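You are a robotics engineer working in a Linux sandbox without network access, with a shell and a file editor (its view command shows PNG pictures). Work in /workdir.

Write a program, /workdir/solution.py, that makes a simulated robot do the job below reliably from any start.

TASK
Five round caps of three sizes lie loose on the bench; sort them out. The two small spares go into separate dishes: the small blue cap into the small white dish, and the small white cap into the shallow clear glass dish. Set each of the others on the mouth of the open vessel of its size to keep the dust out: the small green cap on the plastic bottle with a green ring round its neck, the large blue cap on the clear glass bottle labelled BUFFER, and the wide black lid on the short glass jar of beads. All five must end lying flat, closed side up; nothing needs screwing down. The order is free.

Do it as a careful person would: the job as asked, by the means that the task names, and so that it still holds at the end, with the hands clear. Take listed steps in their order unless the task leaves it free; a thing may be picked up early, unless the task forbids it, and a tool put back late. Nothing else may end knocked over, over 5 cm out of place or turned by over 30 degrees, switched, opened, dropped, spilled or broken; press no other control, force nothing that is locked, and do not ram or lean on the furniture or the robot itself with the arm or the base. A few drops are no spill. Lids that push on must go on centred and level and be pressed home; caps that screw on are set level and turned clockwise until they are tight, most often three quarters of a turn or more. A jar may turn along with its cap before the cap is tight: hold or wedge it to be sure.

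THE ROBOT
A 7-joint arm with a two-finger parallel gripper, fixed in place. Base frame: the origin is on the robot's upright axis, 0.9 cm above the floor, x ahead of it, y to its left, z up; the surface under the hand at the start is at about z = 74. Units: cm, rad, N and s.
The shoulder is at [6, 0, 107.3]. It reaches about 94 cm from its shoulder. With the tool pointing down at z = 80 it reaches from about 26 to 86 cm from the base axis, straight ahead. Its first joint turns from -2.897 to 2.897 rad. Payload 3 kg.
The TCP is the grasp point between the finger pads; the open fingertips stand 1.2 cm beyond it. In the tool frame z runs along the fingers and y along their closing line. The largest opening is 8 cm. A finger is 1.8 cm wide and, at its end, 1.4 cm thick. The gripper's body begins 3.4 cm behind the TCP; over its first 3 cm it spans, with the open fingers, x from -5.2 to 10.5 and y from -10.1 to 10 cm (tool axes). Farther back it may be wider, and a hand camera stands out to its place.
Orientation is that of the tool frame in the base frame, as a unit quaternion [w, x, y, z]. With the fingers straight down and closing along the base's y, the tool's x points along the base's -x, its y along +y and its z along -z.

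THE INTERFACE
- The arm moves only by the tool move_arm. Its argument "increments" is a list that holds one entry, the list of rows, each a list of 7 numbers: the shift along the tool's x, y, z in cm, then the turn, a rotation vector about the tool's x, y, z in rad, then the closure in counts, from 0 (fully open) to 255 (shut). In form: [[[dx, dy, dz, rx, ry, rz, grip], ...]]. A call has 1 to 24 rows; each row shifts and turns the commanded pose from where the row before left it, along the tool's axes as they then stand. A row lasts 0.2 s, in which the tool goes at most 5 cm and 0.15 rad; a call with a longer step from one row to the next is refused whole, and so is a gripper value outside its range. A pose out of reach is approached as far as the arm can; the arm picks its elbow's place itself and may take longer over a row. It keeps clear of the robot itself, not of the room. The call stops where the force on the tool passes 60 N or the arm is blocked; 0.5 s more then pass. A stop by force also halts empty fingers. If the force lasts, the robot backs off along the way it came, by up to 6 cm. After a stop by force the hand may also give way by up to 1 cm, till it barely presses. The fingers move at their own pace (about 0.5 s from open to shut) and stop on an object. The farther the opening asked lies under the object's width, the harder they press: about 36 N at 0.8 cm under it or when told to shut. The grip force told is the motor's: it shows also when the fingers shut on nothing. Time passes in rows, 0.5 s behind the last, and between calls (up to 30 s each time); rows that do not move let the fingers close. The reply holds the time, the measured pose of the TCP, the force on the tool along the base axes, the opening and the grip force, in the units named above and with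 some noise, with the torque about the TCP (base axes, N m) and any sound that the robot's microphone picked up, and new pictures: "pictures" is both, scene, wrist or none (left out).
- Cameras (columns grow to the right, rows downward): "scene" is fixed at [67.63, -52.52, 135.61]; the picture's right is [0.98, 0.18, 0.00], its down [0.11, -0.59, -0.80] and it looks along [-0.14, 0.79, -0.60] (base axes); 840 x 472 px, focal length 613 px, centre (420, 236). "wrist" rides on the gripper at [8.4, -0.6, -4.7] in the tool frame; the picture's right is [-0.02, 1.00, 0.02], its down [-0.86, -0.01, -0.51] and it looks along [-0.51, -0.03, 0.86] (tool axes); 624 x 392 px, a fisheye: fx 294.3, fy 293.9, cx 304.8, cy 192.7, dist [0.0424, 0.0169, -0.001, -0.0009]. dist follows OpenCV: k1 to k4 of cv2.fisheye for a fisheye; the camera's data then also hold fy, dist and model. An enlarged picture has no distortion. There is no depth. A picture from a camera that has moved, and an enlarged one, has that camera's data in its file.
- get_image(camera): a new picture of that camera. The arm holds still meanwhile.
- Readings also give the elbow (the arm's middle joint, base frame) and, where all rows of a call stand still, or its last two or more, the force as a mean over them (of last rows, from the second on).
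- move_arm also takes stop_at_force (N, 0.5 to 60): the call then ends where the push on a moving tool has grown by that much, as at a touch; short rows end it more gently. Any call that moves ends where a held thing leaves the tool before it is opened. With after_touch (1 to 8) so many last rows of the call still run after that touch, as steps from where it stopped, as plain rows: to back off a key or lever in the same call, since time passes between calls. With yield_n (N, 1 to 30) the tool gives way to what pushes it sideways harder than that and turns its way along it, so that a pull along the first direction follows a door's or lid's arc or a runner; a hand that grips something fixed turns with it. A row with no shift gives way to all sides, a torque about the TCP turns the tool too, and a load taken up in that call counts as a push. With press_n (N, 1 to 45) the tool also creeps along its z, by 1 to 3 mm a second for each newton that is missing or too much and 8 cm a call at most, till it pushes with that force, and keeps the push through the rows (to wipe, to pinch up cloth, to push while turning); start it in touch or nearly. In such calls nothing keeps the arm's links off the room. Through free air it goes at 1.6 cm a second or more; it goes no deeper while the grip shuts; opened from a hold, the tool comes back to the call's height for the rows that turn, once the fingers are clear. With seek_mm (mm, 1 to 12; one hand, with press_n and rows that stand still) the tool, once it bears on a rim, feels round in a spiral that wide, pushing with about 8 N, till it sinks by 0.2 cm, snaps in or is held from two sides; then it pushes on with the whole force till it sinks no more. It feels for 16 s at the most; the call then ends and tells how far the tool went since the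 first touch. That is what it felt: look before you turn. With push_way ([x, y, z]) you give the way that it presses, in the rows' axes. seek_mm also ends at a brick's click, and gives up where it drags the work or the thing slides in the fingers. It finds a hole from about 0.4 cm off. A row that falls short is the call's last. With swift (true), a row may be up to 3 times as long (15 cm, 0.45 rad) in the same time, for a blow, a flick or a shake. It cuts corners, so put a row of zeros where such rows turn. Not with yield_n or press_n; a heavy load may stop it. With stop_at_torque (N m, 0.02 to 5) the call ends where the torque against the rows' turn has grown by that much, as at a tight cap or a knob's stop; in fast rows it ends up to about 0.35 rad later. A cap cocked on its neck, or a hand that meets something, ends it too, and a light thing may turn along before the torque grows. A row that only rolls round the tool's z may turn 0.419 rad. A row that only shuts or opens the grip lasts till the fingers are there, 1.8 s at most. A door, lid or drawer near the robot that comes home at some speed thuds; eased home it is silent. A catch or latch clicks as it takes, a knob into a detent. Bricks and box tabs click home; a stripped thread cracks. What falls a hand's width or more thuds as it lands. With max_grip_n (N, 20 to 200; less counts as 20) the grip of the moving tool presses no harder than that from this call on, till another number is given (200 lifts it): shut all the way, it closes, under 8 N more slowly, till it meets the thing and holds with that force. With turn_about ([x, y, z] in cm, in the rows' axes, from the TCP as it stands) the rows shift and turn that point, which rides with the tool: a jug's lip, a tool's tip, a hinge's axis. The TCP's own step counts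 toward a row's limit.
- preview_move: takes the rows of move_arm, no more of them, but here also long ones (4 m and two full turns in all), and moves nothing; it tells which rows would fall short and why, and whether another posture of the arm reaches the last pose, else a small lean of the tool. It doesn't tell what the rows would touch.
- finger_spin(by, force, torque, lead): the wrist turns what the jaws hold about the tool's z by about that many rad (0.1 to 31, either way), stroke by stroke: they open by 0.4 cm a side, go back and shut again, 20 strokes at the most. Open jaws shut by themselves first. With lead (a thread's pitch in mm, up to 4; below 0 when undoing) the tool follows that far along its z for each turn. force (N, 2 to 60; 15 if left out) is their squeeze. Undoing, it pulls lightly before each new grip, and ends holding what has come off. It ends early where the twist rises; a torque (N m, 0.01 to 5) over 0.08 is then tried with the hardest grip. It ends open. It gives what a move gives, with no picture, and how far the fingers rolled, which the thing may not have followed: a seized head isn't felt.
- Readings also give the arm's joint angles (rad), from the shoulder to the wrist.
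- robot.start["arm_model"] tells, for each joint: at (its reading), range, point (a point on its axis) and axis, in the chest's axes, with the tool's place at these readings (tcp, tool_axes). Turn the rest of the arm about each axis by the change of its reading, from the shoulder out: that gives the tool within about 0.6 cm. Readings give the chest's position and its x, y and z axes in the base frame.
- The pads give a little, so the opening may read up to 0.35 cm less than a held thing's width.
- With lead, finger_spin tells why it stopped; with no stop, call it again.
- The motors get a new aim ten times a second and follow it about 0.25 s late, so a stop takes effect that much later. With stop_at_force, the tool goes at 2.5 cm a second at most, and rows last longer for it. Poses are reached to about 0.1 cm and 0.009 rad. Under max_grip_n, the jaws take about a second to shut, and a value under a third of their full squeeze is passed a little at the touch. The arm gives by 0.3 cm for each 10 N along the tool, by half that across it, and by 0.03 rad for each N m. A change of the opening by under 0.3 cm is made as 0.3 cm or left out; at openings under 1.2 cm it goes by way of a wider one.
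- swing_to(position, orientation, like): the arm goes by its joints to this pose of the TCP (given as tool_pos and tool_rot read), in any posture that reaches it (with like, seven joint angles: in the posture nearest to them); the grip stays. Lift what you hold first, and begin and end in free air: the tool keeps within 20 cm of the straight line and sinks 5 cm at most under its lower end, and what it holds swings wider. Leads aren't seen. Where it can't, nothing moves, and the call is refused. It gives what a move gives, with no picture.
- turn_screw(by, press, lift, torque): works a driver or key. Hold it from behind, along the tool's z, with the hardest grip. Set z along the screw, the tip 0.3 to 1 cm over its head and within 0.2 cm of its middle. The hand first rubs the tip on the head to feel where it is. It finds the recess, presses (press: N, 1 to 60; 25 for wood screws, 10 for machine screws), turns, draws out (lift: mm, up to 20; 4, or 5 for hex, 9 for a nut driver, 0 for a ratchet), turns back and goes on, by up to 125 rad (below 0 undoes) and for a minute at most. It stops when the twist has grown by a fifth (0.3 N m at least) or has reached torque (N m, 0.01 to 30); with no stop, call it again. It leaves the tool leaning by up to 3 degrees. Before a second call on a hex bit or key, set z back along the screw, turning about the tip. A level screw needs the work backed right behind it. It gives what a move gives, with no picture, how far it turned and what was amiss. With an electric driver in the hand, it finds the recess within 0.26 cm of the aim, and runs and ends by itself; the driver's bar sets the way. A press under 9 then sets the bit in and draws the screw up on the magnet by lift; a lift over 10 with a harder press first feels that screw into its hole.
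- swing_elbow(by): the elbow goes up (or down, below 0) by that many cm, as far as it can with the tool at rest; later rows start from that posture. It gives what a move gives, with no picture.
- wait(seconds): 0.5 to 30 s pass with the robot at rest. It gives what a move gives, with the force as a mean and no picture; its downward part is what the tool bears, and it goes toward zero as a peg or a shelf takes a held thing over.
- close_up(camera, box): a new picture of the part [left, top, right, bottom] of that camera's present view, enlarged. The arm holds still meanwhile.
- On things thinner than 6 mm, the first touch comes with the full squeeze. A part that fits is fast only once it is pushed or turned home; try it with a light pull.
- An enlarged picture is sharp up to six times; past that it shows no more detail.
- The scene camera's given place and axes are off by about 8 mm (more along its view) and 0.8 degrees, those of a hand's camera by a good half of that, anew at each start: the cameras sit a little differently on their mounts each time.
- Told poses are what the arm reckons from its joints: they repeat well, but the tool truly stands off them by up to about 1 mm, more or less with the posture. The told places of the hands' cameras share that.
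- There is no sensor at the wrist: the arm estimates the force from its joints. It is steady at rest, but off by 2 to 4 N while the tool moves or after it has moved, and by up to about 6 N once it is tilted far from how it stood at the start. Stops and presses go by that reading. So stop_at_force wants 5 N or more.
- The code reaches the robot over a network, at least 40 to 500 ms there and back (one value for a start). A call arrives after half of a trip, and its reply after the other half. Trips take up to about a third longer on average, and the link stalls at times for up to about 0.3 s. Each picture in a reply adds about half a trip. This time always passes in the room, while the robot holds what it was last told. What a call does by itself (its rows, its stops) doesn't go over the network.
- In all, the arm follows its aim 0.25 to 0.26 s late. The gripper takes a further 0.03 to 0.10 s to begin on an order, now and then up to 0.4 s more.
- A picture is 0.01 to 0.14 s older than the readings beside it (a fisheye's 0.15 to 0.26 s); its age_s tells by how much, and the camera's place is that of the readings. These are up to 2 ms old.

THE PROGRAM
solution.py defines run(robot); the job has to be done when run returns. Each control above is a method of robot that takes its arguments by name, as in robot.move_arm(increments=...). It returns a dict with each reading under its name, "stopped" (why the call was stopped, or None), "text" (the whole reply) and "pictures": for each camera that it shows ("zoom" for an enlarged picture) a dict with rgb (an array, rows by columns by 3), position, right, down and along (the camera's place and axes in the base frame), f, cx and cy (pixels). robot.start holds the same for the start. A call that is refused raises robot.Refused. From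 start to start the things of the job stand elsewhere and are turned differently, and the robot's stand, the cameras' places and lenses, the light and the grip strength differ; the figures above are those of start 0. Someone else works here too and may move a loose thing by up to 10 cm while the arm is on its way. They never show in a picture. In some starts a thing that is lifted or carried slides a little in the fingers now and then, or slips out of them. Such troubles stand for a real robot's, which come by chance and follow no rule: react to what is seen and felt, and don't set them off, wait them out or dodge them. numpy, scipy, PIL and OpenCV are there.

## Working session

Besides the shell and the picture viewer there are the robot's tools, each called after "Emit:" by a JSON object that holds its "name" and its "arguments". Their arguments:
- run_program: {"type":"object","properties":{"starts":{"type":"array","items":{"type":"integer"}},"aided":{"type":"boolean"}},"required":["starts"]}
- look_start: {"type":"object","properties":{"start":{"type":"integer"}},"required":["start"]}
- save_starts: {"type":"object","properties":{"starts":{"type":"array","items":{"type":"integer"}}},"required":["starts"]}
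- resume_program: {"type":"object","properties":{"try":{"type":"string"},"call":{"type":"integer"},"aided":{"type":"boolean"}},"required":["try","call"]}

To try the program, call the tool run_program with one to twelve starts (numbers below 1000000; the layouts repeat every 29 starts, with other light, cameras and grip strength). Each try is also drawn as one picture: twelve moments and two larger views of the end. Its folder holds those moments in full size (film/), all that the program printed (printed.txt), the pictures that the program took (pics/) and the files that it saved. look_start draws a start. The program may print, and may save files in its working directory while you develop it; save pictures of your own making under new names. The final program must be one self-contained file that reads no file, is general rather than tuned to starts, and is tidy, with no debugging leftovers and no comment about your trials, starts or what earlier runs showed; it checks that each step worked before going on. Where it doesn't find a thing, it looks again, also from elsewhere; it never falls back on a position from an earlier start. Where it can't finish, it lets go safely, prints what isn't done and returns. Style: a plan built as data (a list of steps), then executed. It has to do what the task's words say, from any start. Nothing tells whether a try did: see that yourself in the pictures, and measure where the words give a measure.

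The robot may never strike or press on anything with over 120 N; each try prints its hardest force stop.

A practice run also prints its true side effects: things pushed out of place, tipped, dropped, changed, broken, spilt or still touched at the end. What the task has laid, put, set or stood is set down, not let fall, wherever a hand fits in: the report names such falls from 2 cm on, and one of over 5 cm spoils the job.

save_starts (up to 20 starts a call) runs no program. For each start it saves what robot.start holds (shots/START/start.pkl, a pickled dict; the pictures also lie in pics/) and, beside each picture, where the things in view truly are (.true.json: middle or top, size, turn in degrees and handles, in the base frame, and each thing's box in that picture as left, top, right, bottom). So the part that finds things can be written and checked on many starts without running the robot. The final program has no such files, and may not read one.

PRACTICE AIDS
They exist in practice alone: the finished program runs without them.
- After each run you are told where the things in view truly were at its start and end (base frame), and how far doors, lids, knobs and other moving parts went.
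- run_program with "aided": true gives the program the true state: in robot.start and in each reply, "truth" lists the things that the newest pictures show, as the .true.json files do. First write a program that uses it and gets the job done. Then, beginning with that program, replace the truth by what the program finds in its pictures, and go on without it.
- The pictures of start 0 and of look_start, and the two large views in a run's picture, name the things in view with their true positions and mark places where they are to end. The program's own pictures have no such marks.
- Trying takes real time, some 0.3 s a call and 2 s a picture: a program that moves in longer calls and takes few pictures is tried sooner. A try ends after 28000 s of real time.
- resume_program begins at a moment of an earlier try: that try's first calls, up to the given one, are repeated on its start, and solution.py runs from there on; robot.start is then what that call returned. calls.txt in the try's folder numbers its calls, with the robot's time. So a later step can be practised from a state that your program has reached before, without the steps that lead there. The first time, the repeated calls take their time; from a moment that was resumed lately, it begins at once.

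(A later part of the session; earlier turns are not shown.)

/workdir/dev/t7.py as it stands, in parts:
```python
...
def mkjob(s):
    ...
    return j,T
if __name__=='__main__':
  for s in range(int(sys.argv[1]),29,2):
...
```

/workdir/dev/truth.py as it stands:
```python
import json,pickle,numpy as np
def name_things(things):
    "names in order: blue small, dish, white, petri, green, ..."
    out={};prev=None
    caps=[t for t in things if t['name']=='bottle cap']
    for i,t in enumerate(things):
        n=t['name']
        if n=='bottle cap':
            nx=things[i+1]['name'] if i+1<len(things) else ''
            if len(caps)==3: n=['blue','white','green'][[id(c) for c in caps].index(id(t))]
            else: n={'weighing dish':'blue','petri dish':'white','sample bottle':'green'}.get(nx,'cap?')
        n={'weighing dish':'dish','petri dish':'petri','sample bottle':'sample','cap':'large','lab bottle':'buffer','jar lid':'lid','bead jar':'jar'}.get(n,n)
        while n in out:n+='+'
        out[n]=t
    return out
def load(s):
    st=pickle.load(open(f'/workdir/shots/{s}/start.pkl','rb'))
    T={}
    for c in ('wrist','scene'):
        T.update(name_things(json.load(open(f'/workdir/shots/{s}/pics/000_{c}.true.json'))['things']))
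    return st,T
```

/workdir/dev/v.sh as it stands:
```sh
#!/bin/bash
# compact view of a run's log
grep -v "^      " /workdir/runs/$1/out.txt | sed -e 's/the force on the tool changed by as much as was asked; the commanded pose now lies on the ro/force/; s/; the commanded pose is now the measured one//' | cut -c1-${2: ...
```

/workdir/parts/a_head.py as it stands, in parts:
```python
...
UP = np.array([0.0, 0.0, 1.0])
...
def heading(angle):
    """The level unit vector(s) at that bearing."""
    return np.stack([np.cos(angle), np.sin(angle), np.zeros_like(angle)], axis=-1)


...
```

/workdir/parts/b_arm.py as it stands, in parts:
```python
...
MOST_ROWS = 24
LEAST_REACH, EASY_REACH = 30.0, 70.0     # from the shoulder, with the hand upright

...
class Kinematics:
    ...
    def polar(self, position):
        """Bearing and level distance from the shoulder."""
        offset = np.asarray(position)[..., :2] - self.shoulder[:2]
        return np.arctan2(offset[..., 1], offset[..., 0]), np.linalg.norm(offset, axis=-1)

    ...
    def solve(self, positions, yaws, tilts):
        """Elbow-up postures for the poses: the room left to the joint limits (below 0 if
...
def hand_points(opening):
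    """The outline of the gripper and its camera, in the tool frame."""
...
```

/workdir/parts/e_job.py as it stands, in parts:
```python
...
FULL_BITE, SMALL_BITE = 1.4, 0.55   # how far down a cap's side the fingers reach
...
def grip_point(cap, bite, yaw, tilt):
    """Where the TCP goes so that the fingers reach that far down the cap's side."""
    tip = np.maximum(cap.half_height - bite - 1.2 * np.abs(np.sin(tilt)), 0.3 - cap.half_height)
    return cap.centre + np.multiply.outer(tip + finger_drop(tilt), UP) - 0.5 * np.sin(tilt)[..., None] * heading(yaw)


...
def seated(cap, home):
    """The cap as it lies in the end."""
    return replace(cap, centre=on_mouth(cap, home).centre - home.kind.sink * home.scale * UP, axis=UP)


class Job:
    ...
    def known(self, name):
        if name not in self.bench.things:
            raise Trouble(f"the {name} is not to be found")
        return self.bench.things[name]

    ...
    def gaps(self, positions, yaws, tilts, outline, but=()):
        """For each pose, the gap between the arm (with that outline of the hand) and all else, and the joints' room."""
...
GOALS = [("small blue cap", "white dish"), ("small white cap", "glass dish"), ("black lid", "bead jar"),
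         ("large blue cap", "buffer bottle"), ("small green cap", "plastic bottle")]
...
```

View /workdir/runs/016_start2/film.png

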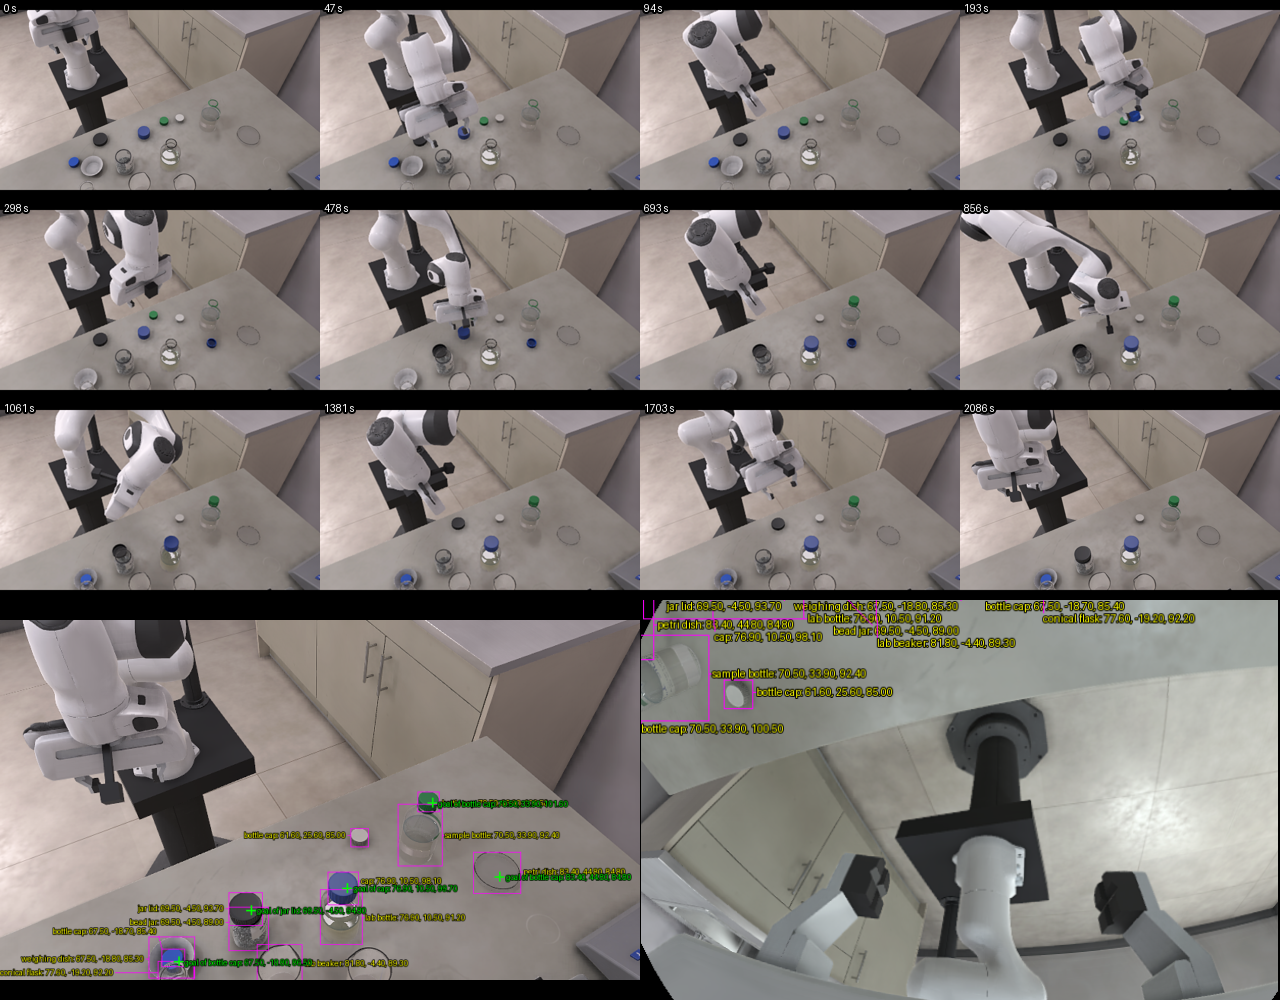

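```bash
cd /workdir && dev/v.sh 016_start12 190 | head -150
```

```text
   survey mount [ 0.69  0.51 -0.85] [-0.49  0.13  0.31] bench 82.39 scale 1.102 missing []
take blue dish | t=87 call 87 pic 24
   choose_grip tilt 20 mark 1.64 direct True
   go_over roll 1.77 tilt 20 mark 1.64
   pinpoint blue [43.55 28.05 83.24] s=1.100 lean=0.0 err [-0.05  0.05] z 0.04 tilt 0 sup [1.] pic 25 hollow 0.61
   pinpoint blue [43.55 28.06 83.26] s=1.099 lean=0.0 err [-0.05  0.06] z 0.06 tilt 0 sup [1.   0.97] pic 26 hollow 0.98
   check_grip blue [43.47 28.08 85.22] s=1.099 lean=0.0 err [-0.03 -0.02] z 0.02 tilt 0 local [-0.25 -0.02  1.31] level 19.8 w 3.58 sup 0.98 pic 27
put blue dish | t=135 call 106 pic 28
   go_over roll 1.67 tilt 20 mark 1.50
   pinpoint dish [68.86 12.36 84.63] s=1.101 lean=0.0 err [-0.04  0.06] z -0.16 tilt 0 sup [1.] pic 29
   pinpoint dish [68.86 12.36 84.66] s=1.100 lean=0.0 err [-0.04  0.06] z -0.13 tilt 0 sup [0.99 0.93] pic 30
   check_grip blue [68.9  12.37 87.11] s=1.099 lean=0.6 err [0.   0.07] z 0.01 tilt 1 local [-0.24 -0.01  1.34] level 19.8 w 3.58 sup 0.98 pic 31
   clings False sup 0.28 truth {'centre': [68.9, 12.4, 83.7], 'tilt': 0}
   let_go at [68.76 12.1  87.65]
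confirm blue dish | t=168 call 130 pic 33
   best_fit [ 0.04  0.   -0.03] lean 0.4 sup 1.00 hollow 0.30
take white petri | t=169 call 132 pic 34
   choose_grip tilt 20 mark 0.77 direct True
   go_over roll -2.51 tilt 20 mark 0.77
   pinpoint white [14.8  49.06 83.22] s=1.107 lean=0.0 err [0.   0.06] z 0.02 tilt 0 sup [0.99] pic 35 hollow 0.33
   pinpoint white [14.81 49.06 83.21] s=1.108 lean=0.0 err [0.01 0.06] z 0.01 tilt 0 sup [0.99 0.86] pic 36 hollow 0.52
   best_fit [ 0.21  0.   -0.18] lean 8.6 sup 0.57 hollow 0.51
   check_grip white [15.1  49.04 85.06] s=1.108 lean=8.6 err [ 0.2  -0.06] z -0.24 tilt 0 local [-0.01  0.19  1.07] level 12.3 w 3.6 sup 0.50 pic 37
put white petri | t=208 call 153 pic 38
Step 'put small white cap' failed: no attitude of the hand reaches there
take lid jar | t=210 call 154 pic 38
   survey mount [ 0.69  0.51 -0.85] [-0.49  0.13  0.31] bench 82.39 scale 1.102 missing ['small white cap']
lay_aside  | t=290 call 239 pic 59
   go_over roll 1.05 tilt 12 mark 1.64
   best_fit [ 0.1  -0.28 -0.01] lean 9.5 sup 0.62 hollow 1.23
   check_grip white [47.08 24.07 85.47] s=1.108 lean=9.5 err [ 0.08 -0.13] z -0.23 tilt 8 local [-0.28  0.03  1.03] level 21.9 w 3.6 sup 0.32 pic 60
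   STOP stopped in row 18: the force on the tool changed by as much as was asked; the commanded pose now lies on the r [47.02, 24.07, 84.27] [-0.4, 0.0, -0.4] 3.6
   feel True 1.82
   clings False sup 0.13 truth {'centre': [47.1, 24.2, 83.2], 'tilt': 0}
   let_go at [47.08 24.16 85.59]
   choose_grip tilt 20 mark 1.60 direct True
   go_over roll 1.31 tilt 20 mark 1.60
   pinpoint lid [34.42 36.77 83.15] s=1.100 lean=0.0 err [0.02 0.07] z -0.05 tilt 0 sup [1.] pic 63 hollow 0.68
   pinpoint lid [34.42 36.77 83.13] s=1.100 lean=0.0 err [0.02 0.07] z -0.07 tilt 0 sup [1.   0.96] pic 64 hollow 0.89
   check_grip lid [34.47 36.85 85.13] s=1.100 lean=0.1 err [-0.03  0.05] z -0.07 tilt 0 local [-0.18  0.03  1.  ] level 20.1 w 5.5 sup 0.98 pic 65
put lid jar | t=355 call 273 pic 66
   go_over roll 1.40 tilt 20 mark 1.58
   pinpoint jar [26.27 51.68 90.4 ] s=1.106 lean=0.0 err [-0.03 -0.02] z -0.10 tilt 0 sup [1.] pic 67
   pinpoint jar [26.27 51.68 90.41] s=1.105 lean=0.0 err [-0.03 -0.02] z -0.09 tilt 0 sup [1. 1.] pic 68
   check_grip lid [26.3  51.65 94.29] s=1.100 lean=0.2 err [-0.    0.05] z -0.01 tilt 0 local [-0.17  0.03  0.97] level 20.2 w 5.5 sup 0.92 pic 69
   STOP stopped in row 12: the force on the tool changed by as much as was asked; the commanded pose now lies on the r [26.47, 51.64, 92.88] [0.4, -1.2, 0.3] 5.5
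   feel True 0.91
   clings False sup 0.30 truth {'centre': [26.3, 51.7, 92.0], 'tilt': 0}
   let_go at [26.5  51.69 94.13]
confirm lid jar | t=386 call 297 pic 71
   best_fit [ 0.06  0.03 -0.06] lean 0.3 sup 1.00 hollow 0.57
take large buffer | t=387 call 299 pic 72
   choose_grip tilt 20 mark 1.54 direct True
   go_over roll 0.32 tilt 20 mark 1.54
   pinpoint large [23.78 34.92 83.73] s=1.103 lean=0.0 err [-0.02  0.02] z -0.07 tilt 0 sup [1.] pic 73 hollow 0.35
   pinpoint large [23.78 34.92 83.68] s=1.105 lean=0.0 err [-0.02  0.02] z -0.12 tilt 0 sup [0.99 0.89] pic 74 hollow 0.30
   check_grip large [23.72 34.92 85.7 ] s=1.105 lean=0.0 err [-0.08  0.02] z -0.00 tilt 0 local [-0.09  0.03  0.88] level 19.6 w 4.76 sup 0.98 pic 75
put large buffer | t=415 call 318 pic 76
   go_over roll 1.34 tilt 20 mark 1.63
   pinpoint buffer [13.51 57.49 96.48] s=1.104 lean=0.0 err [ 0.01 -0.01] z -0.09 tilt 0 sup [1.] pic 77
   pinpoint buffer [13.51 57.49 96.44] s=1.106 lean=0.0 err [ 0.01 -0.01] z -0.13 tilt 0 sup [0.99 1.  ] pic 78
   check_grip large [13.46 57.47 99.28] s=1.105 lean=0.4 err [-0.04 -0.03] z -0.02 tilt 1 local [-0.08  0.    0.86] level 19.6 w 4.76 sup 0.94 pic 79
   STOP stopped in row 14: the force on the tool changed by as much as was asked; the commanded pose now lies on the r [13.73, 57.46, 97.09] [0.2, 0.7, -1.8] 4.76
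   feel True 1.44
   clings False sup 0.15 truth {'centre': [13.6, 57.5, 96.3], 'tilt': 0}
   let_go at [13.72 57.51 98.36]
confirm large buffer | t=444 call 342 pic 81
   best_fit [0.   0.07 0.04] lean 0.4 sup 1.00 hollow 0.28
take green sample | t=445 call 344 pic 82
   choose_grip tilt 40 mark 1.46 direct True
   go_over roll 1.87 tilt 40 mark 1.46
   pinpoint green [25.01 43.47 83.31] s=1.095 lean=0.0 err [ 0.01 -0.03] z 0.11 tilt 0 sup [0.97] pic 83 hollow 0.40
   pinpoint green [25.   43.47 83.26] s=1.097 lean=0.0 err [-0.   -0.03] z 0.06 tilt 0 sup [0.99 0.82] pic 84 hollow 0.73
   best_fit [ 0.03  0.   -0.07] lean 0.8 sup 0.82 hollow 0.65
   check_grip green [24.97 43.47 85.23] s=1.097 lean=0.0 err [-0.03  0.07] z -0.07 tilt 0 local [-0.3  -0.01  1.01] level 39.9 w 3.6 sup 0.82 pic 85
put green sample | t=473 call 363 pic 86
   go_over roll -1.42 tilt 40 mark 1.64
   pinpoint sample [ 2.94 63.21 97.04] s=1.103 lean=0.0 err [-0.06  0.01] z -0.08 tilt 0 sup [0.99] pic 87
   pinpoint sample [ 2.95 63.21 96.96] s=1.108 lean=0.0 err [-0.05  0.01] z -0.15 tilt 0 sup [1.   0.75] pic 88
   best_fit [-0.33 -0.01 -0.1 ] lean 23.7 sup 0.82 hollow 0.50
   check_grip green [  2.65  63.25 100.83] s=1.097 lean=23.7 err [-0.25 -0.05] z -0.17 tilt 0 local [-0.61 -0.01  0.91] level 16.2 w 3.6 sup 0.82 pic 89
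   STOP stopped in row 4: force [3.26, 63.26, 101.13] [-0.3, 0.6, -1.7] 3.6
   feel True -0.29
   best_fit [-0.21 -0.03 -0.11] lean 3.3 sup 0.84 hollow 0.80
   check_grip green [  2.73  63.26 100.87] s=1.097 lean=3.3 err [-0.47 -0.04] z -0.13 tilt 17 local [-0.83  0.01  0.97] level 12.9 w 3.6 sup 0.84 pic 90
   STOP stopped in row 9: force [3.56, 63.23, 100.34] [-1.1, 0.4, -1.0] 3.6
   feel True 0.29
   best_fit [-0.03  0.01 -0.01] lean 1.1 sup 0.84 hollow 1.77
   check_grip green [  3.03  63.21 100.95] s=1.097 lean=0.9 err [-0.57  0.01] z -0.15 tilt 20 local [-0.85  0.    0.98] level 12.9 w 3.6 sup 0.84 pic 91
   STOP stopped in row 7: force [3.56, 63.31, 100.43] [-0.9, 0.7, -0.7] 3.6
   feel True 0.24
   check_grip green [  2.99  63.32 100.94] s=1.097 lean=0.7 err [-0.51  0.02] z -0.16 tilt 20 local [-0.82  0.    1.01] level 12.9 w 3.6 sup 0.86 pic 92
   STOP stopped in row 10: the force on the tool changed by as much as was asked; the commanded pose now lies on the r [3.45, 63.24, 100.19] [-0.1, 0.4, 0.3] 3.6
   feel True 0.46
   check_grip green [  2.84  63.23 100.95] s=1.097 lean=0.6 err [-0.56  0.03] z -0.15 tilt 20 local [-0.84  0.02  1.02] level 12.9 w 3.6 sup 0.93 pic 93
   STOP stopped in row 10: the force on the tool changed by as much as was asked; the commanded pose now lies on the r [3.45, 63.22, 100.17] [-0.3, 1.0, -0.1] 3.6
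   feel True 0.47
   check_grip green [  2.93  63.2  101.  ] s=1.097 lean=0.5 err [-0.57 -0.  ] z -0.20 tilt 21 local [-0.84 -0.02  1.02] level 12.9 w 3.6 sup 0.93 pic 94
   STOP stopped in row 8: force [3.49, 63.17, 100.31] [-0.5, 0.6, -0.1] 3.6
   feel True 0.31
   best_fit [-0.17 -0.01 -0.27] lean 12.4 sup 0.83 hollow 1.15
   check_grip green [  2.92  63.15 101.01] s=1.097 lean=0.5 err [-0.48 -0.05] z -0.19 tilt 21 local [-0.82  0.    1.04] level 13.0 w 3.6 sup 0.83 pic 95
   STOP stopped in row 10: the force on the tool changed by as much as was asked; the commanded pose now lies on the r [3.46, 63.17, 100.09] [-1.0, 1.3, -0.2] 3.6
   feel True 0.57
   clings False sup 0.05 truth {'centre': [3.4, 63.2, 99.0], 'tilt': 23}
   let_go at [  3.41  63.09 101.35]
confirm green sample | t=548 call 426 pic 97
   best_fit [ 0.55 -0.03  0.12] lean 0.7 sup 0.72 hollow 0.35
confirm large buffer | t=549 call 428 pic 98
   best_fit [0.02 0.04 0.03] lean 0.3 sup 0.94 hollow 0.23
confirm lid jar | t=555 call 431 pic 99
   best_fit [ 0.04  0.02 -0.06] lean 0.7 sup 0.99 hollow 0.71
confirm blue dish | t=557 call 434 pic 100
   best_fit [0.01 0.03 0.01] lean 1.1 sup 0.86 hollow 0.56
withdraw  | t=563 call 437 pic 101
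   survey mount [ 0.69  0.51 -0.85] [-0.49  0.13  0.31] bench 82.39 scale 1.102 missing []
take white petri | t=643 call 523 pic 122
Step 'take small white cap' failed: there is no room or reach for the hand
confirm green sample | t=650 call 524 pic 122
   best_fit [0.46 0.03 0.13] lean 2.3 sup 0.58 hollow 0.25
confirm large buffer | t=665 call 529 pic 123
   best_fit [0.01 0.04 0.05] lean 0.2 sup 0.99 hollow 0.26
confirm lid jar | t=668 call 532 pic 124
   best_fit [ 0.01  0.03 -0.03] lean 0.7 sup 0.97 hollow 0.69
confirm blue dish | t=671 call 535 pic 125
   best_fit [0.01 0.06 0.  ] lean 1.2 sup 0.85 hollow 0.65
withdraw  | t=676 call 538 pic 126
   survey mount [ 0.69  0.51 -0.85] [-0.49  0.13  0.31] bench 82.39 scale 1.102 missing []
take white petri | t=755 call 624 pic 147
Step 'take small white cap' failed: there is no room or reach for the hand
confirm green sample | t=762 call 625 pic 147
   best_fit [0.5  0.08 0.09] lean 1.8 sup 0.57 hollow 0.27
confirm large buffer | t=777 call 630 pic 148
   best_fit [0.03 0.03 0.04] lean 0.2 sup 0.99 hollow 0.23
confirm lid jar | t=780 call 633 pic 149
   best_fit [ 0.03  0.03 -0.04] lean 0.8 sup 0.99 hollow 0.71
confirm blue dish | t=783 call 636 pic 150
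   best_fit [0.02 0.04 0.  ] lean 1.1 sup 0.83 hollow 0.64
withdraw  | t=788 call 639 pic 151
   survey mount [ 0.69  0.51 -0.85] [-0.49  0.13  0.31] bench 82.39 scale 1.102 missing []
take white petri | t=868 call 725 pic 172
Step 'take small white cap' failed: there is no room or reach for the hand
confirm green sample | t=874 call 726 pic 172
   best_fit [0.5  0.05 0.06] lean 1.7 sup 0.60 hollow 0.28
confirm large buffer | t=890 call 731 pic 173
   best_fit [0.02 0.08 0.06] lean 0.7 sup 0.99 hollow 0.28
confirm lid jar | t=893 call 734 pic 174
   best_fit [ 0.04  0.03 -0.06] lean 0.7 sup 1.00 hollow 0.83
confirm blue dish | t=896 call 737 pic 175
   best_fit [0.   0.02 0.04] lean 0.6 sup 0.83 hollow 0.48
```

```bash
cd /workdir/dev && cat > t11.py <<'EOF'
exec(open('t7.py').read().split("if __name__")[0])
for s in map(int,sys.argv[1:]):
    j,T=mkjob(s);name,hn=GOALS[1]
    cap,home=j.known(name),j.known(hn);b,d=j.model.polar(home.centre)
    print('start',s,'dist %.1f bench %.1f'%(d,j.bench.height),'shoulder',j.model.shoulder,'limits',j.model.limits.ravel())
    for n,t in T.items():
        if 'size' in t:
            r=np.array(t['centre'])-home.centre;a,l=r@heading(b),r@heading(b+np.pi/2)
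            if np.hypot(a,l)<32:print('   ',n,'along %.1f left %.1f'%(a,l),t['size'])
    TL=np.radians(np.arange(15,75,5));tilts,yaws=(g.ravel() for g in np.meshgrid(TL,b+np.radians(np.arange(-75,76,3)),indexing='ij'))
    for off in ((0,0),(-1.5,0),(-1.1,1.1),(-1.1,-1.1)):
        c=seated(cap,home);c=replace(c,centre=c.centre+off[0]*heading(b)+off[1]*heading(b+np.pi/2))
        low=grip_point(c,FULL_BITE,yaws,tilts)
        gap,room=j.gaps(low,yaws,tilts,hand_points(5),[name,hn])
        r4=j.model.solve(low+4*UP,yaws,tilts)[0];rh=j.model.solve(low*(1,1,0)+j.travel_height*UP,yaws,tilts)[0]
        o=str(off)
        for t in TL:
            g=np.where((tilts==t)&(room>.03)&(r4>.03),gap,-99);i=g.argmax()
            if g[i]>-99:o+=' | %d: %.1f y%d%s'%(np.degrees(t)+.1,g[i],np.degrees(yaws[i]-b),'' if rh[i]>.08 else '*')
        print(o)
EOF
python3 t11.py 1 30 59 2 31 60 12 1016 1017
```

```text
start 1 dist 87.9 bench 73.3 shoulder [  6.     0.01 107.29] limits [-2.86  2.86 -1.73  1.73 -2.86  2.86  0.1   3.04 -2.86  2.86 -0.58  3.12 -3.65  2.08]
    white along -20.3 left 3.0 [3.3, 3.3, 1.5]
    petri along 0.0 left 0.0 [8.1, 8.1, 1.3]
    green along -22.4 left -11.0 [3.3, 3.3, 1.5]
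    sample along -21.3 left 13.5 [6.6, 6.6, 14.6]
    buffer along 0.7 left -14.2 [6.5, 6.5, 12.6]
(0, 0) | 35: -1.3 y12 | 40: -2.6 y9 | 45: -1.8 y-18 | 50: 0.5 y-21 | 55: -0.8 y-33 | 60: -1.1 y-21 | 65: -2.3 y-21 | 70: -2.7 y-29
(-1.5, 0) | 25: 0.8 y18* | 30: -0.4 y14 | 35: -1.8 y12 | 40: -1.8 y45 | 45: -0.2 y-21 | 50: 0.6 y-18 | 55: -0.4 y-21 | 60: -1.6 y-21 | 65: -1.8 y45 | 70: -1.8 y45
(-1.1, 1.1) | 25: -1.1 y9 | 30: -1.1 y14 | 35: -2.6 y12 | 40: -3.6 y-18 | 45: -1.4 y-18 | 50: 0.1 y-14 | 55: -0.4 y-18 | 60: -1.6 y-24 | 65: -1.8 y48 | 70: -1.8 y48
(-1.1, -1.1) | 25: -0.1 y5 | 30: -0.1 y12 | 35: -0.8 y12 | 40: -2.0 y-21 | 45: 0.1 y-21 | 50: 0.9 y-21 | 55: 0.3 y-21 | 60: -0.9 y-21 | 65: -2.2 y-24 | 70: -2.2 y-24
start 30 dist 87.9 bench 73.3 shoulder [  6.     0.   107.29] limits [-2.86  2.86 -1.73  1.73 -2.86  2.86  0.1   3.04 -2.86  2.86 -0.58  3.12 -3.65  2.08]
    white along -20.3 left 3.0 [3.3, 3.3, 1.5]
    petri along 0.0 left 0.0 [8.1, 8.1, 1.3]
    green along -22.4 left -11.0 [3.3, 3.3, 1.5]
    sample along -21.3 left 13.5 [6.6, 6.6, 14.6]
    buffer along 0.7 left -14.2 [6.5, 6.5, 12.6]
(0, 0) | 35: -1.3 y12 | 40: -2.6 y9 | 45: -1.8 y-18 | 50: 0.5 y-21 | 55: -0.8 y-33 | 60: -1.1 y-21 | 65: -2.3 y-21 | 70: -2.7 y-29
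(-1.5, 0) | 25: 0.8 y18* | 30: -0.4 y14 | 35: -1.9 y12 | 40: -1.8 y45 | 45: -0.2 y-21 | 50: 0.6 y-18 | 55: -0.4 y-21 | 60: -1.6 y-21 | 65: -1.8 y45 | 70: -1.8 y45
(-1.1, 1.1) | 25: -1.1 y9 | 30: -1.1 y14 | 35: -2.6 y12 | 40: -3.6 y-18 | 45: -1.4 y-18 | 50: 0.1 y-14 | 55: -0.4 y-18 | 60: -1.6 y-24 | 65: -1.8 y48 | 70: -1.8 y48
(-1.1, -1.1) | 25: -0.1 y5 | 30: -0.1 y12 | 35: -0.8 y12 | 40: -2.1 y-21 | 45: 0.1 y-21 | 50: 0.9 y-21 | 55: 0.3 y-21 | 60: -0.9 y-21 | 65: -2.2 y-24 | 70: -2.2 y-24
start 59 dist 87.9 bench 73.3 shoulder [  5.99   0.   107.3 ] limits [-2.86  2.86 -1.73  1.73 -2.86  2.86  0.1   3.04 -2.86  2.86 -0.58  3.12 -3.65  2.08]
    white along -20.3 left 3.0 [3.3, 3.3, 1.5]
    petri along 0.0 left 0.0 [8.1, 8.1, 1.3]
    green along -22.4 left -11.0 [3.3, 3.3, 1.5]
    sample along -21.3 left 13.5 [6.6, 6.6, 14.6]
    buffer along 0.7 left -14.2 [6.5, 6.5, 12.6]
(0, 0) | 35: -1.3 y12 | 40: -2.6 y9 | 45: -1.8 y-18 | 50: 0.5 y-21 | 55: -0.8 y-33 | 60: -1.1 y-21 | 65: -2.3 y-21 | 70: -2.8 y-29
(-1.5, 0) | 25: 0.8 y18* | 30: -0.4 y14 | 35: -1.8 y12 | 40: -1.8 y45 | 45: -0.2 y-21 | 50: 0.6 y-18 | 55: -0.4 y-21 | 60: -1.6 y-42 | 65: -1.8 y45 | 70: -1.8 y45
(-1.1, 1.1) | 25: -1.1 y9 | 30: -1.1 y14 | 35: -2.6 y12 | 40: -3.6 y-18 | 45: -1.4 y-18 | 50: 0.1 y-14 | 55: -0.4 y-18 | 60: -1.6 y-24 | 65: -1.8 y48 | 70: -1.8 y48
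(-1.1, -1.1) | 25: -0.1 y5 | 30: -0.1 y12 | 35: -0.8 y12 | 40: -2.0 y-21 | 45: 0.1 y-21 | 50: 0.9 y-21 | 55: 0.3 y-21 | 60: -0.9 y-21 | 65: -2.2 y-24 | 70: -2.2 y-24
start 2 dist 89.4 bench 84.1 shoulder [  6.     0.   107.29] limits [-2.86  2.86 -1.73  1.73 -2.86  2.86  0.1   3.04 -2.86  2.86 -0.58  3.12 -3.65  2.08]
    white along -28.5 left -5.7 [3.7, 3.7, 1.7]
    petri along 0.0 left 0.0 [9.2, 9.2, 1.5]
    sample along -16.7 left -2.8 [7.5, 7.5, 16.5]
(0, 0) | 30: -4.6 y-14* | 35: -3.0 y-29* | 40: -2.2 y-36* | 45: -1.4 y-42* | 50: -0.7 y-45 | 55: -0.6 y-45 | 60: -0.6 y-45 | 65: -1.2 y-42 | 70: -1.5 y-39
(-1.5, 0) | 25: -3.4 y-24* | 30: -2.3 y-36* | 35: -1.2 y-45* | 40: -0.8 y-48* | 45: -0.4 y-51* | 50: -0.0 y-54* | 55: -0.0 y-54 | 60: -0.1 y-54 | 65: -0.8 y-48 | 70: -1.2 y-45
(-1.1, 1.1) | 25: -3.5 y-14* | 30: -1.6 y-33* | 35: -1.1 y-39* | 40: -0.1 y-45* | 45: 0.3 y-48* | 50: 0.6 y-51 | 55: 0.6 y-51 | 60: 0.0 y-48 | 65: -0.6 y-42 | 70: -1.1 y-39
(-1.1, -1.1) | 25: -4.6 y-18* | 30: -3.6 y-33* | 35: -2.1 y-42* | 40: -1.7 y-45* | 45: -1.2 y-48 | 50: -0.7 y-51 | 55: -0.3 y-54 | 60: -0.5 y-54 | 65: -1.1 y-51 | 70: -1.7 y-48
start 31 dist 89.4 bench 84.1 shoulder [  6.     0.02 107.3 ] limits [-2.86  2.86 -1.73  1.73 -2.86  2.86  0.1   3.04 -2.86  2.86 -0.58  3.12 -3.65  2.08]
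    white along -28.5 left -5.7 [3.7, 3.7, 1.7]
    petri along 0.0 left 0.0 [9.2, 9.2, 1.5]
    sample along -16.7 left -2.8 [7.5, 7.5, 16.5]
(0, 0) | 30: -4.3 y-18* | 35: -3.0 y-29* | 40: -2.2 y-36* | 45: -1.4 y-42* | 50: -0.7 y-45 | 55: -0.6 y-45 | 60: -0.6 y-45 | 65: -1.1 y-42 | 70: -1.4 y-39
(-1.5, 0) | 25: -3.4 y-24* | 30: -2.3 y-36* | 35: -1.2 y-45* | 40: -0.8 y-48* | 45: -0.4 y-51* | 50: -0.0 y-54* | 55: 0.0 y-54 | 60: -0.1 y-54 | 65: -0.8 y-48 | 70: -1.2 y-45
(-1.1, 1.1) | 25: -3.5 y-14* | 30: -1.6 y-33* | 35: -1.1 y-39* | 40: -0.1 y-45* | 45: 0.3 y-48* | 50: 0.6 y-51 | 55: 0.6 y-51 | 60: 0.0 y-48 | 65: -0.6 y-42 | 70: -1.1 y-42
(-1.1, -1.1) | 25: -4.6 y-18* | 30: -3.6 y-33* | 35: -2.2 y-42* | 40: -1.7 y-45* | 45: -1.2 y-48 | 50: -0.7 y-51 | 55: -0.3 y-54 | 60: -0.5 y-54 | 65: -1.1 y-51 | 70: -1.7 y-48
start 60 dist 89.4 bench 84.1 shoulder [  6.    -0.01 107.32] limits [-2.86  2.86 -1.73  1.73 -2.86  2.86  0.1   3.04 -2.86  2.86 -0.58  3.12 -3.65  2.08]
    white along -28.5 left -5.7 [3.7, 3.7, 1.7]
    petri along 0.0 left 0.0 [9.2, 9.2, 1.5]
    sample along -16.7 left -2.8 [7.5, 7.5, 16.5]
(0, 0) | 30: -4.3 y-18* | 35: -3.0 y-29* | 40: -2.2 y-36* | 45: -1.4 y-42* | 50: -0.7 y-45 | 55: -0.6 y-45 | 60: -0.6 y-45 | 65: -1.2 y-42 | 70: -1.4 y-39
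(-1.5, 0) | 25: -3.4 y-24* | 30: -2.3 y-36* | 35: -1.2 y-45* | 40: -0.8 y-48* | 45: -0.4 y-51* | 50: -0.0 y-54* | 55: -0.0 y-54 | 60: -0.1 y-54 | 65: -0.8 y-48 | 70: -1.2 y-45
(-1.1, 1.1) | 25: -3.5 y-14* | 30: -1.6 y-33* | 35: -1.1 y-39* | 40: -0.1 y-45* | 45: 0.3 y-48* | 50: 0.6 y-51 | 55: 0.6 y-51 | 60: 0.0 y-48 | 65: -0.6 y-42 | 70: -1.1 y-42
(-1.1, -1.1) | 25: -4.6 y-18* | 30: -3.6 y-33* | 35: -2.2 y-42* | 40: -1.7 y-45* | 45: -1.2 y-48 | 50: -0.8 y-51 | 55: -0.3 y-54 | 60: -0.5 y-54 | 65: -1.1 y-51 | 70: -1.7 y-48
start 12 dist 81.7 bench 82.4 shoulder [  5.99  -0.01 107.3 ] limits [-2.86  2.86 -1.73  1.73 -2.86  2.86  0.1   3.04 -2.86  2.86 -0.58  3.12 -3.65  2.08]
    petri along 0.0 left 0.0 [9.1, 9.1, 1.5]
    sample along -18.8 left 6.4 [7.4, 7.4, 16.4]
    buffer along -23.9 left -4.4 [7.3, 7.3, 14.1]
(0, 0) | 15: 4.1 y71* | 20: 4.9 y75* | 25: 5.7 y75* | 30: 6.1 y75* | 35: 6.1 y75* | 40: 6.1 y75 | 45: 6.1 y75 | 50: 5.9 y75 | 55: 5.9 y75 | 60: 5.9 y75 | 65: 6.1 y75 | 70: 5.4 y71
(-1.5, 0) | 15: 3.8 y75* | 20: 4.5 y75 | 25: 4.7 y75 | 30: 4.7 y75 | 35: 4.8 y75 | 40: 4.9 y75 | 45: 5.0 y75 | 50: 5.1 y75 | 55: 5.0 y75 | 60: 5.1 y75 | 65: 5.2 y75 | 70: 5.6 y75
(-1.1, 1.1) | 15: 3.8 y75* | 20: 4.4 y75* | 25: 4.6 y75 | 30: 4.7 y75 | 35: 4.7 y75 | 40: 4.8 y75 | 45: 4.7 y75 | 50: 4.8 y75 | 55: 4.6 y75 | 60: 4.6 y75 | 65: 4.7 y75 | 70: 5.0 y75
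(-1.1, -1.1) | 15: 4.3 y75* | 20: 5.1 y75* | 25: 5.5 y75 | 30: 5.6 y75 | 35: 5.8 y75 | 40: 5.8 y75 | 45: 5.9 y75 | 50: 5.9 y75 | 55: 5.9 y75 | 60: 6.0 y75 | 65: 6.3 y75 | 70: 5.9 y75
start 1016 dist 87.9 bench 73.3 shoulder [  6.01   0.   107.29] limits [-2.86  2.86 -1.73  1.73 -2.86  2.86  0.1   3.04 -2.86  2.86 -0.58  3.12 -3.65  2.08]
    white along -20.3 left 3.0 [3.3, 3.3, 1.5]
    petri along 0.0 left 0.0 [8.1, 8.1, 1.3]
    green along -22.4 left -11.0 [3.3, 3.3, 1.5]
    sample along -21.3 left 13.5 [6.6, 6.6, 14.6]
    buffer along 0.7 left -14.2 [6.5, 6.5, 12.6]
(0, 0) | 35: -1.3 y12 | 40: -2.6 y9 | 45: -1.8 y-18 | 50: 0.5 y-21 | 55: -0.8 y-33 | 60: -1.1 y-21 | 65: -2.3 y-21 | 70: -2.7 y-29
(-1.5, 0) | 25: 0.8 y18* | 30: -0.4 y14 | 35: -1.8 y12 | 40: -1.8 y45 | 45: -0.2 y-21 | 50: 0.6 y-18 | 55: -0.4 y-21 | 60: -1.6 y-21 | 65: -1.8 y45 | 70: -1.8 y45
(-1.1, 1.1) | 25: -1.1 y9 | 30: -1.1 y14 | 35: -2.6 y12 | 40: -3.6 y-18 | 45: -1.4 y-18 | 50: 0.1 y-14 | 55: -0.4 y-18 | 60: -1.6 y-24 | 65: -1.8 y48 | 70: -1.8 y48
(-1.1, -1.1) | 25: -0.1 y5 | 30: -0.1 y12 | 35: -0.8 y12 | 40: -2.0 y-21 | 45: 0.1 y-21 | 50: 0.9 y-21 | 55: 0.3 y-21 | 60: -0.9 y-21 | 65: -2.2 y-24 | 70: -2.2 y-24
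start 1017 dist 89.4 bench 84.1 shoulder [  6.01   0.01 107.3 ] limits [-2.86  2.86 -1.73  1.73 -2.86  2.86  0.1   3.04 -2.86  2.86 -0.58  3.12 -3.65  2.08]
    white along -28.5 left -5.7 [3.7, 3.7, 1.7]
    petri along 0.0 left 0.0 [9.2, 9.2, 1.5]
    sample along -16.7 left -2.8 [7.5, 7.5, 16.5]
(0, 0) | 30: -4.3 y-18* | 35: -3.0 y-29* | 40: -2.2 y-36* | 45: -1.4 y-42 | 50: -0.7 y-45 | 55: -0.6 y-45 | 60: -0.5 y-45 | 65: -1.1 y-42 | 70: -1.4 y-39
(-1.5, 0) | 25: -3.5 y-24* | 30: -2.3 y-36* | 35: -1.2 y-45* | 40: -0.8 y-48* | 45: -0.4 y-51* | 50: -0.0 y-54* | 55: -0.0 y-54 | 60: -0.1 y-54 | 65: -0.8 y-48 | 70: -1.2 y-45
(-1.1, 1.1) | 25: -3.6 y-14* | 30: -1.6 y-33* | 35: -1.1 y-39* | 40: -0.1 y-45* | 45: 0.3 y-48* | 50: 0.6 y-51 | 55: 0.6 y-51 | 60: 0.0 y-48 | 65: -0.6 y-42 | 70: -1.1 y-42
(-1.1, -1.1) | 25: -4.6 y-18* | 30: -3.6 y-33* | 35: -2.2 y-42* | 40: -1.7 y-45* | 45: -1.2 y-48 | 50: -0.7 y-51 | 55: -0.3 y-54 | 60: -0.5 y-54 | 65: -1.1 y-51 | 70: -1.6 y-48
```

```bash
cd /workdir && grep -H "TRUTH MOVED" runs/*/out.txt | cut -c1-150 | head -20; grep -h -B4 "feel True" runs/01[0-6]*/out.txt | grep -E "check_grip|feel" | awk '/check_grip/{n=$2} /feel/{printf "%s:%s ", n,$3}' | fold -w 200; echo; cd dev; python3 - <<'EOF'
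from truth import load
import collections
H=collections.defaultdict(list)
for s in range(29):
    st,T=load(s);b=T['sample']['foot_top_z'][0]
    for n,t in T.items():
        if 'size' in t:H[n.rstrip('+')].append(round(t['foot_top_z'][1]-b,1))
for n,h in H.items():print(n,len(h),min(h),max(h))
EOF
```

```text
runs/010_start0/out.txt:   TRUTH MOVED blue [67.8, 9.5, 93.9] [81.9, -8.8, 93.9] 0
runs/010_start0/out.txt:   TRUTH MOVED blue [81.9, -8.8, 93.8] [81.9, -3.0, 93.9] 0
runs/010_start0/out.txt:   TRUTH MOVED white [35.5, 42.8, 94.4] [20.6, 51.3, 94.3] 0
runs/010_start0/out.txt:   TRUTH MOVED white [20.6, 51.3, 94.3] [26.5, 51.3, 94.4] 0
runs/010_start0/out.txt:   TRUTH MOVED lid [59.7, 16.2, 94.4] [64.8, 17.9, 94.4] 1
runs/010_start0/out.txt:   TRUTH MOVED lid [64.8, 17.9, 94.4] [67.5, 18.7, 94.3] 0
runs/010_start0/out.txt:   TRUTH MOVED lid [67.5, 18.7, 94.4] [73.5, 18.8, 94.3] 0
runs/010_start0/out.txt:   TRUTH MOVED large [53.0, 47.9, 93.8] [58.4, 59.1, 93.8] 0
runs/010_start0/out.txt:   TRUTH MOVED large [58.4, 59.1, 93.8] [60.1, 53.4, 93.8] 0
runs/010_start0/out.txt:   TRUTH MOVED large [60.2, 53.4, 86.5] [60.9, 53.7, 86.5] 0
runs/010_start0/out.txt:   TRUTH MOVED buffer [60.2, 53.4, 80.3] [60.9, 53.7, 80.3] 0
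runs/010_start0/out.txt:   TRUTH MOVED green [42.1, 35.0, 94.4] [38.2, 60.0, 94.5] 0
runs/010_start0/out.txt:   TRUTH MOVED green [38.2, 60.0, 94.5] [41.9, 64.8, 94.6] 0
runs/010_start12/out.txt:   TRUTH MOVED blue [43.6, 28.0, 103.9] [63.2, 14.3, 103.8] 0
runs/010_start12/out.txt:   TRUTH MOVED blue [63.2, 14.3, 103.8] [68.8, 12.4, 103.7] 0
runs/012_start12/out.txt:   TRUTH MOVED blue [42.6, 29.1, 84.3] [43.3, 29.2, 84.3] 90
runs/012_start3/out.txt:   TRUTH MOVED white [26.6, 61.0, 75.8] [26.5, 60.4, 75.9] 7
runs/012_start3/out.txt:   TRUTH MOVED white [26.5, 60.4, 75.9] [26.3, 59.7, 75.9] 7
runs/012_start3/out.txt:   TRUTH MOVED white [26.3, 59.7, 75.9] [26.2, 59.0, 75.9] 6
runs/012_start3/out.txt:   TRUTH MOVED white [26.1, 59.1, 95.4] [23.8, 66.8, 95.5] 5
white:0.82 lid:0.75 large:1.31 green:0.84 green:0.13 green:0.05 white:0.14 white:0.16 lid:0.20 lid:0.13 large:0.14 large:0.10 green:0.18 green:0.07 blue:0.03 blue:0.09 white:0.19 large:0.16 large:0.14
 large:0.08 white:1.64 large:1.39 green:0.75 white:1.04 lid:0.88 white:1.82 lid:0.91 large:1.44 green:-0.29 green:0.29 green:0.24 green:0.46 green:0.47 green:0.31 green:0.57 lid:0.89 large:1.53 green:
0.94 large:1.38 green:0.90 blue:1.88 blue:2.03 blue:3.48 lid:2.87 lid:1.08 lid:4.20 lid:0.95 white:1.40 lid:0.79 large:1.33 green:0.88 white:0.18 white:0.30 white:0.45 white:-0.01 white:0.32 white:0.3
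3 white:-0.09 white:-0.09 white:0.32 white:-0.02 white:0.08 white:0.30 white:0.07 white:0.34 white:0.28 white:-0.04 white:0.20 white:0.30 lid:0.95 large:1.61 green:0.90 
blue 29 1.4 1.7
dish 29 2.1 2.5
white 29 1.4 1.7
petri 29 1.3 1.5
green 29 1.4 1.7
sample 29 14.6 17.0
large 29 2.4 2.8
buffer 29 12.5 14.6
lid 29 1.3 1.6
jar 29 8.6 10.0
lab beaker 7 9.1 11.0
conical flask 4 13.9 14.9
```

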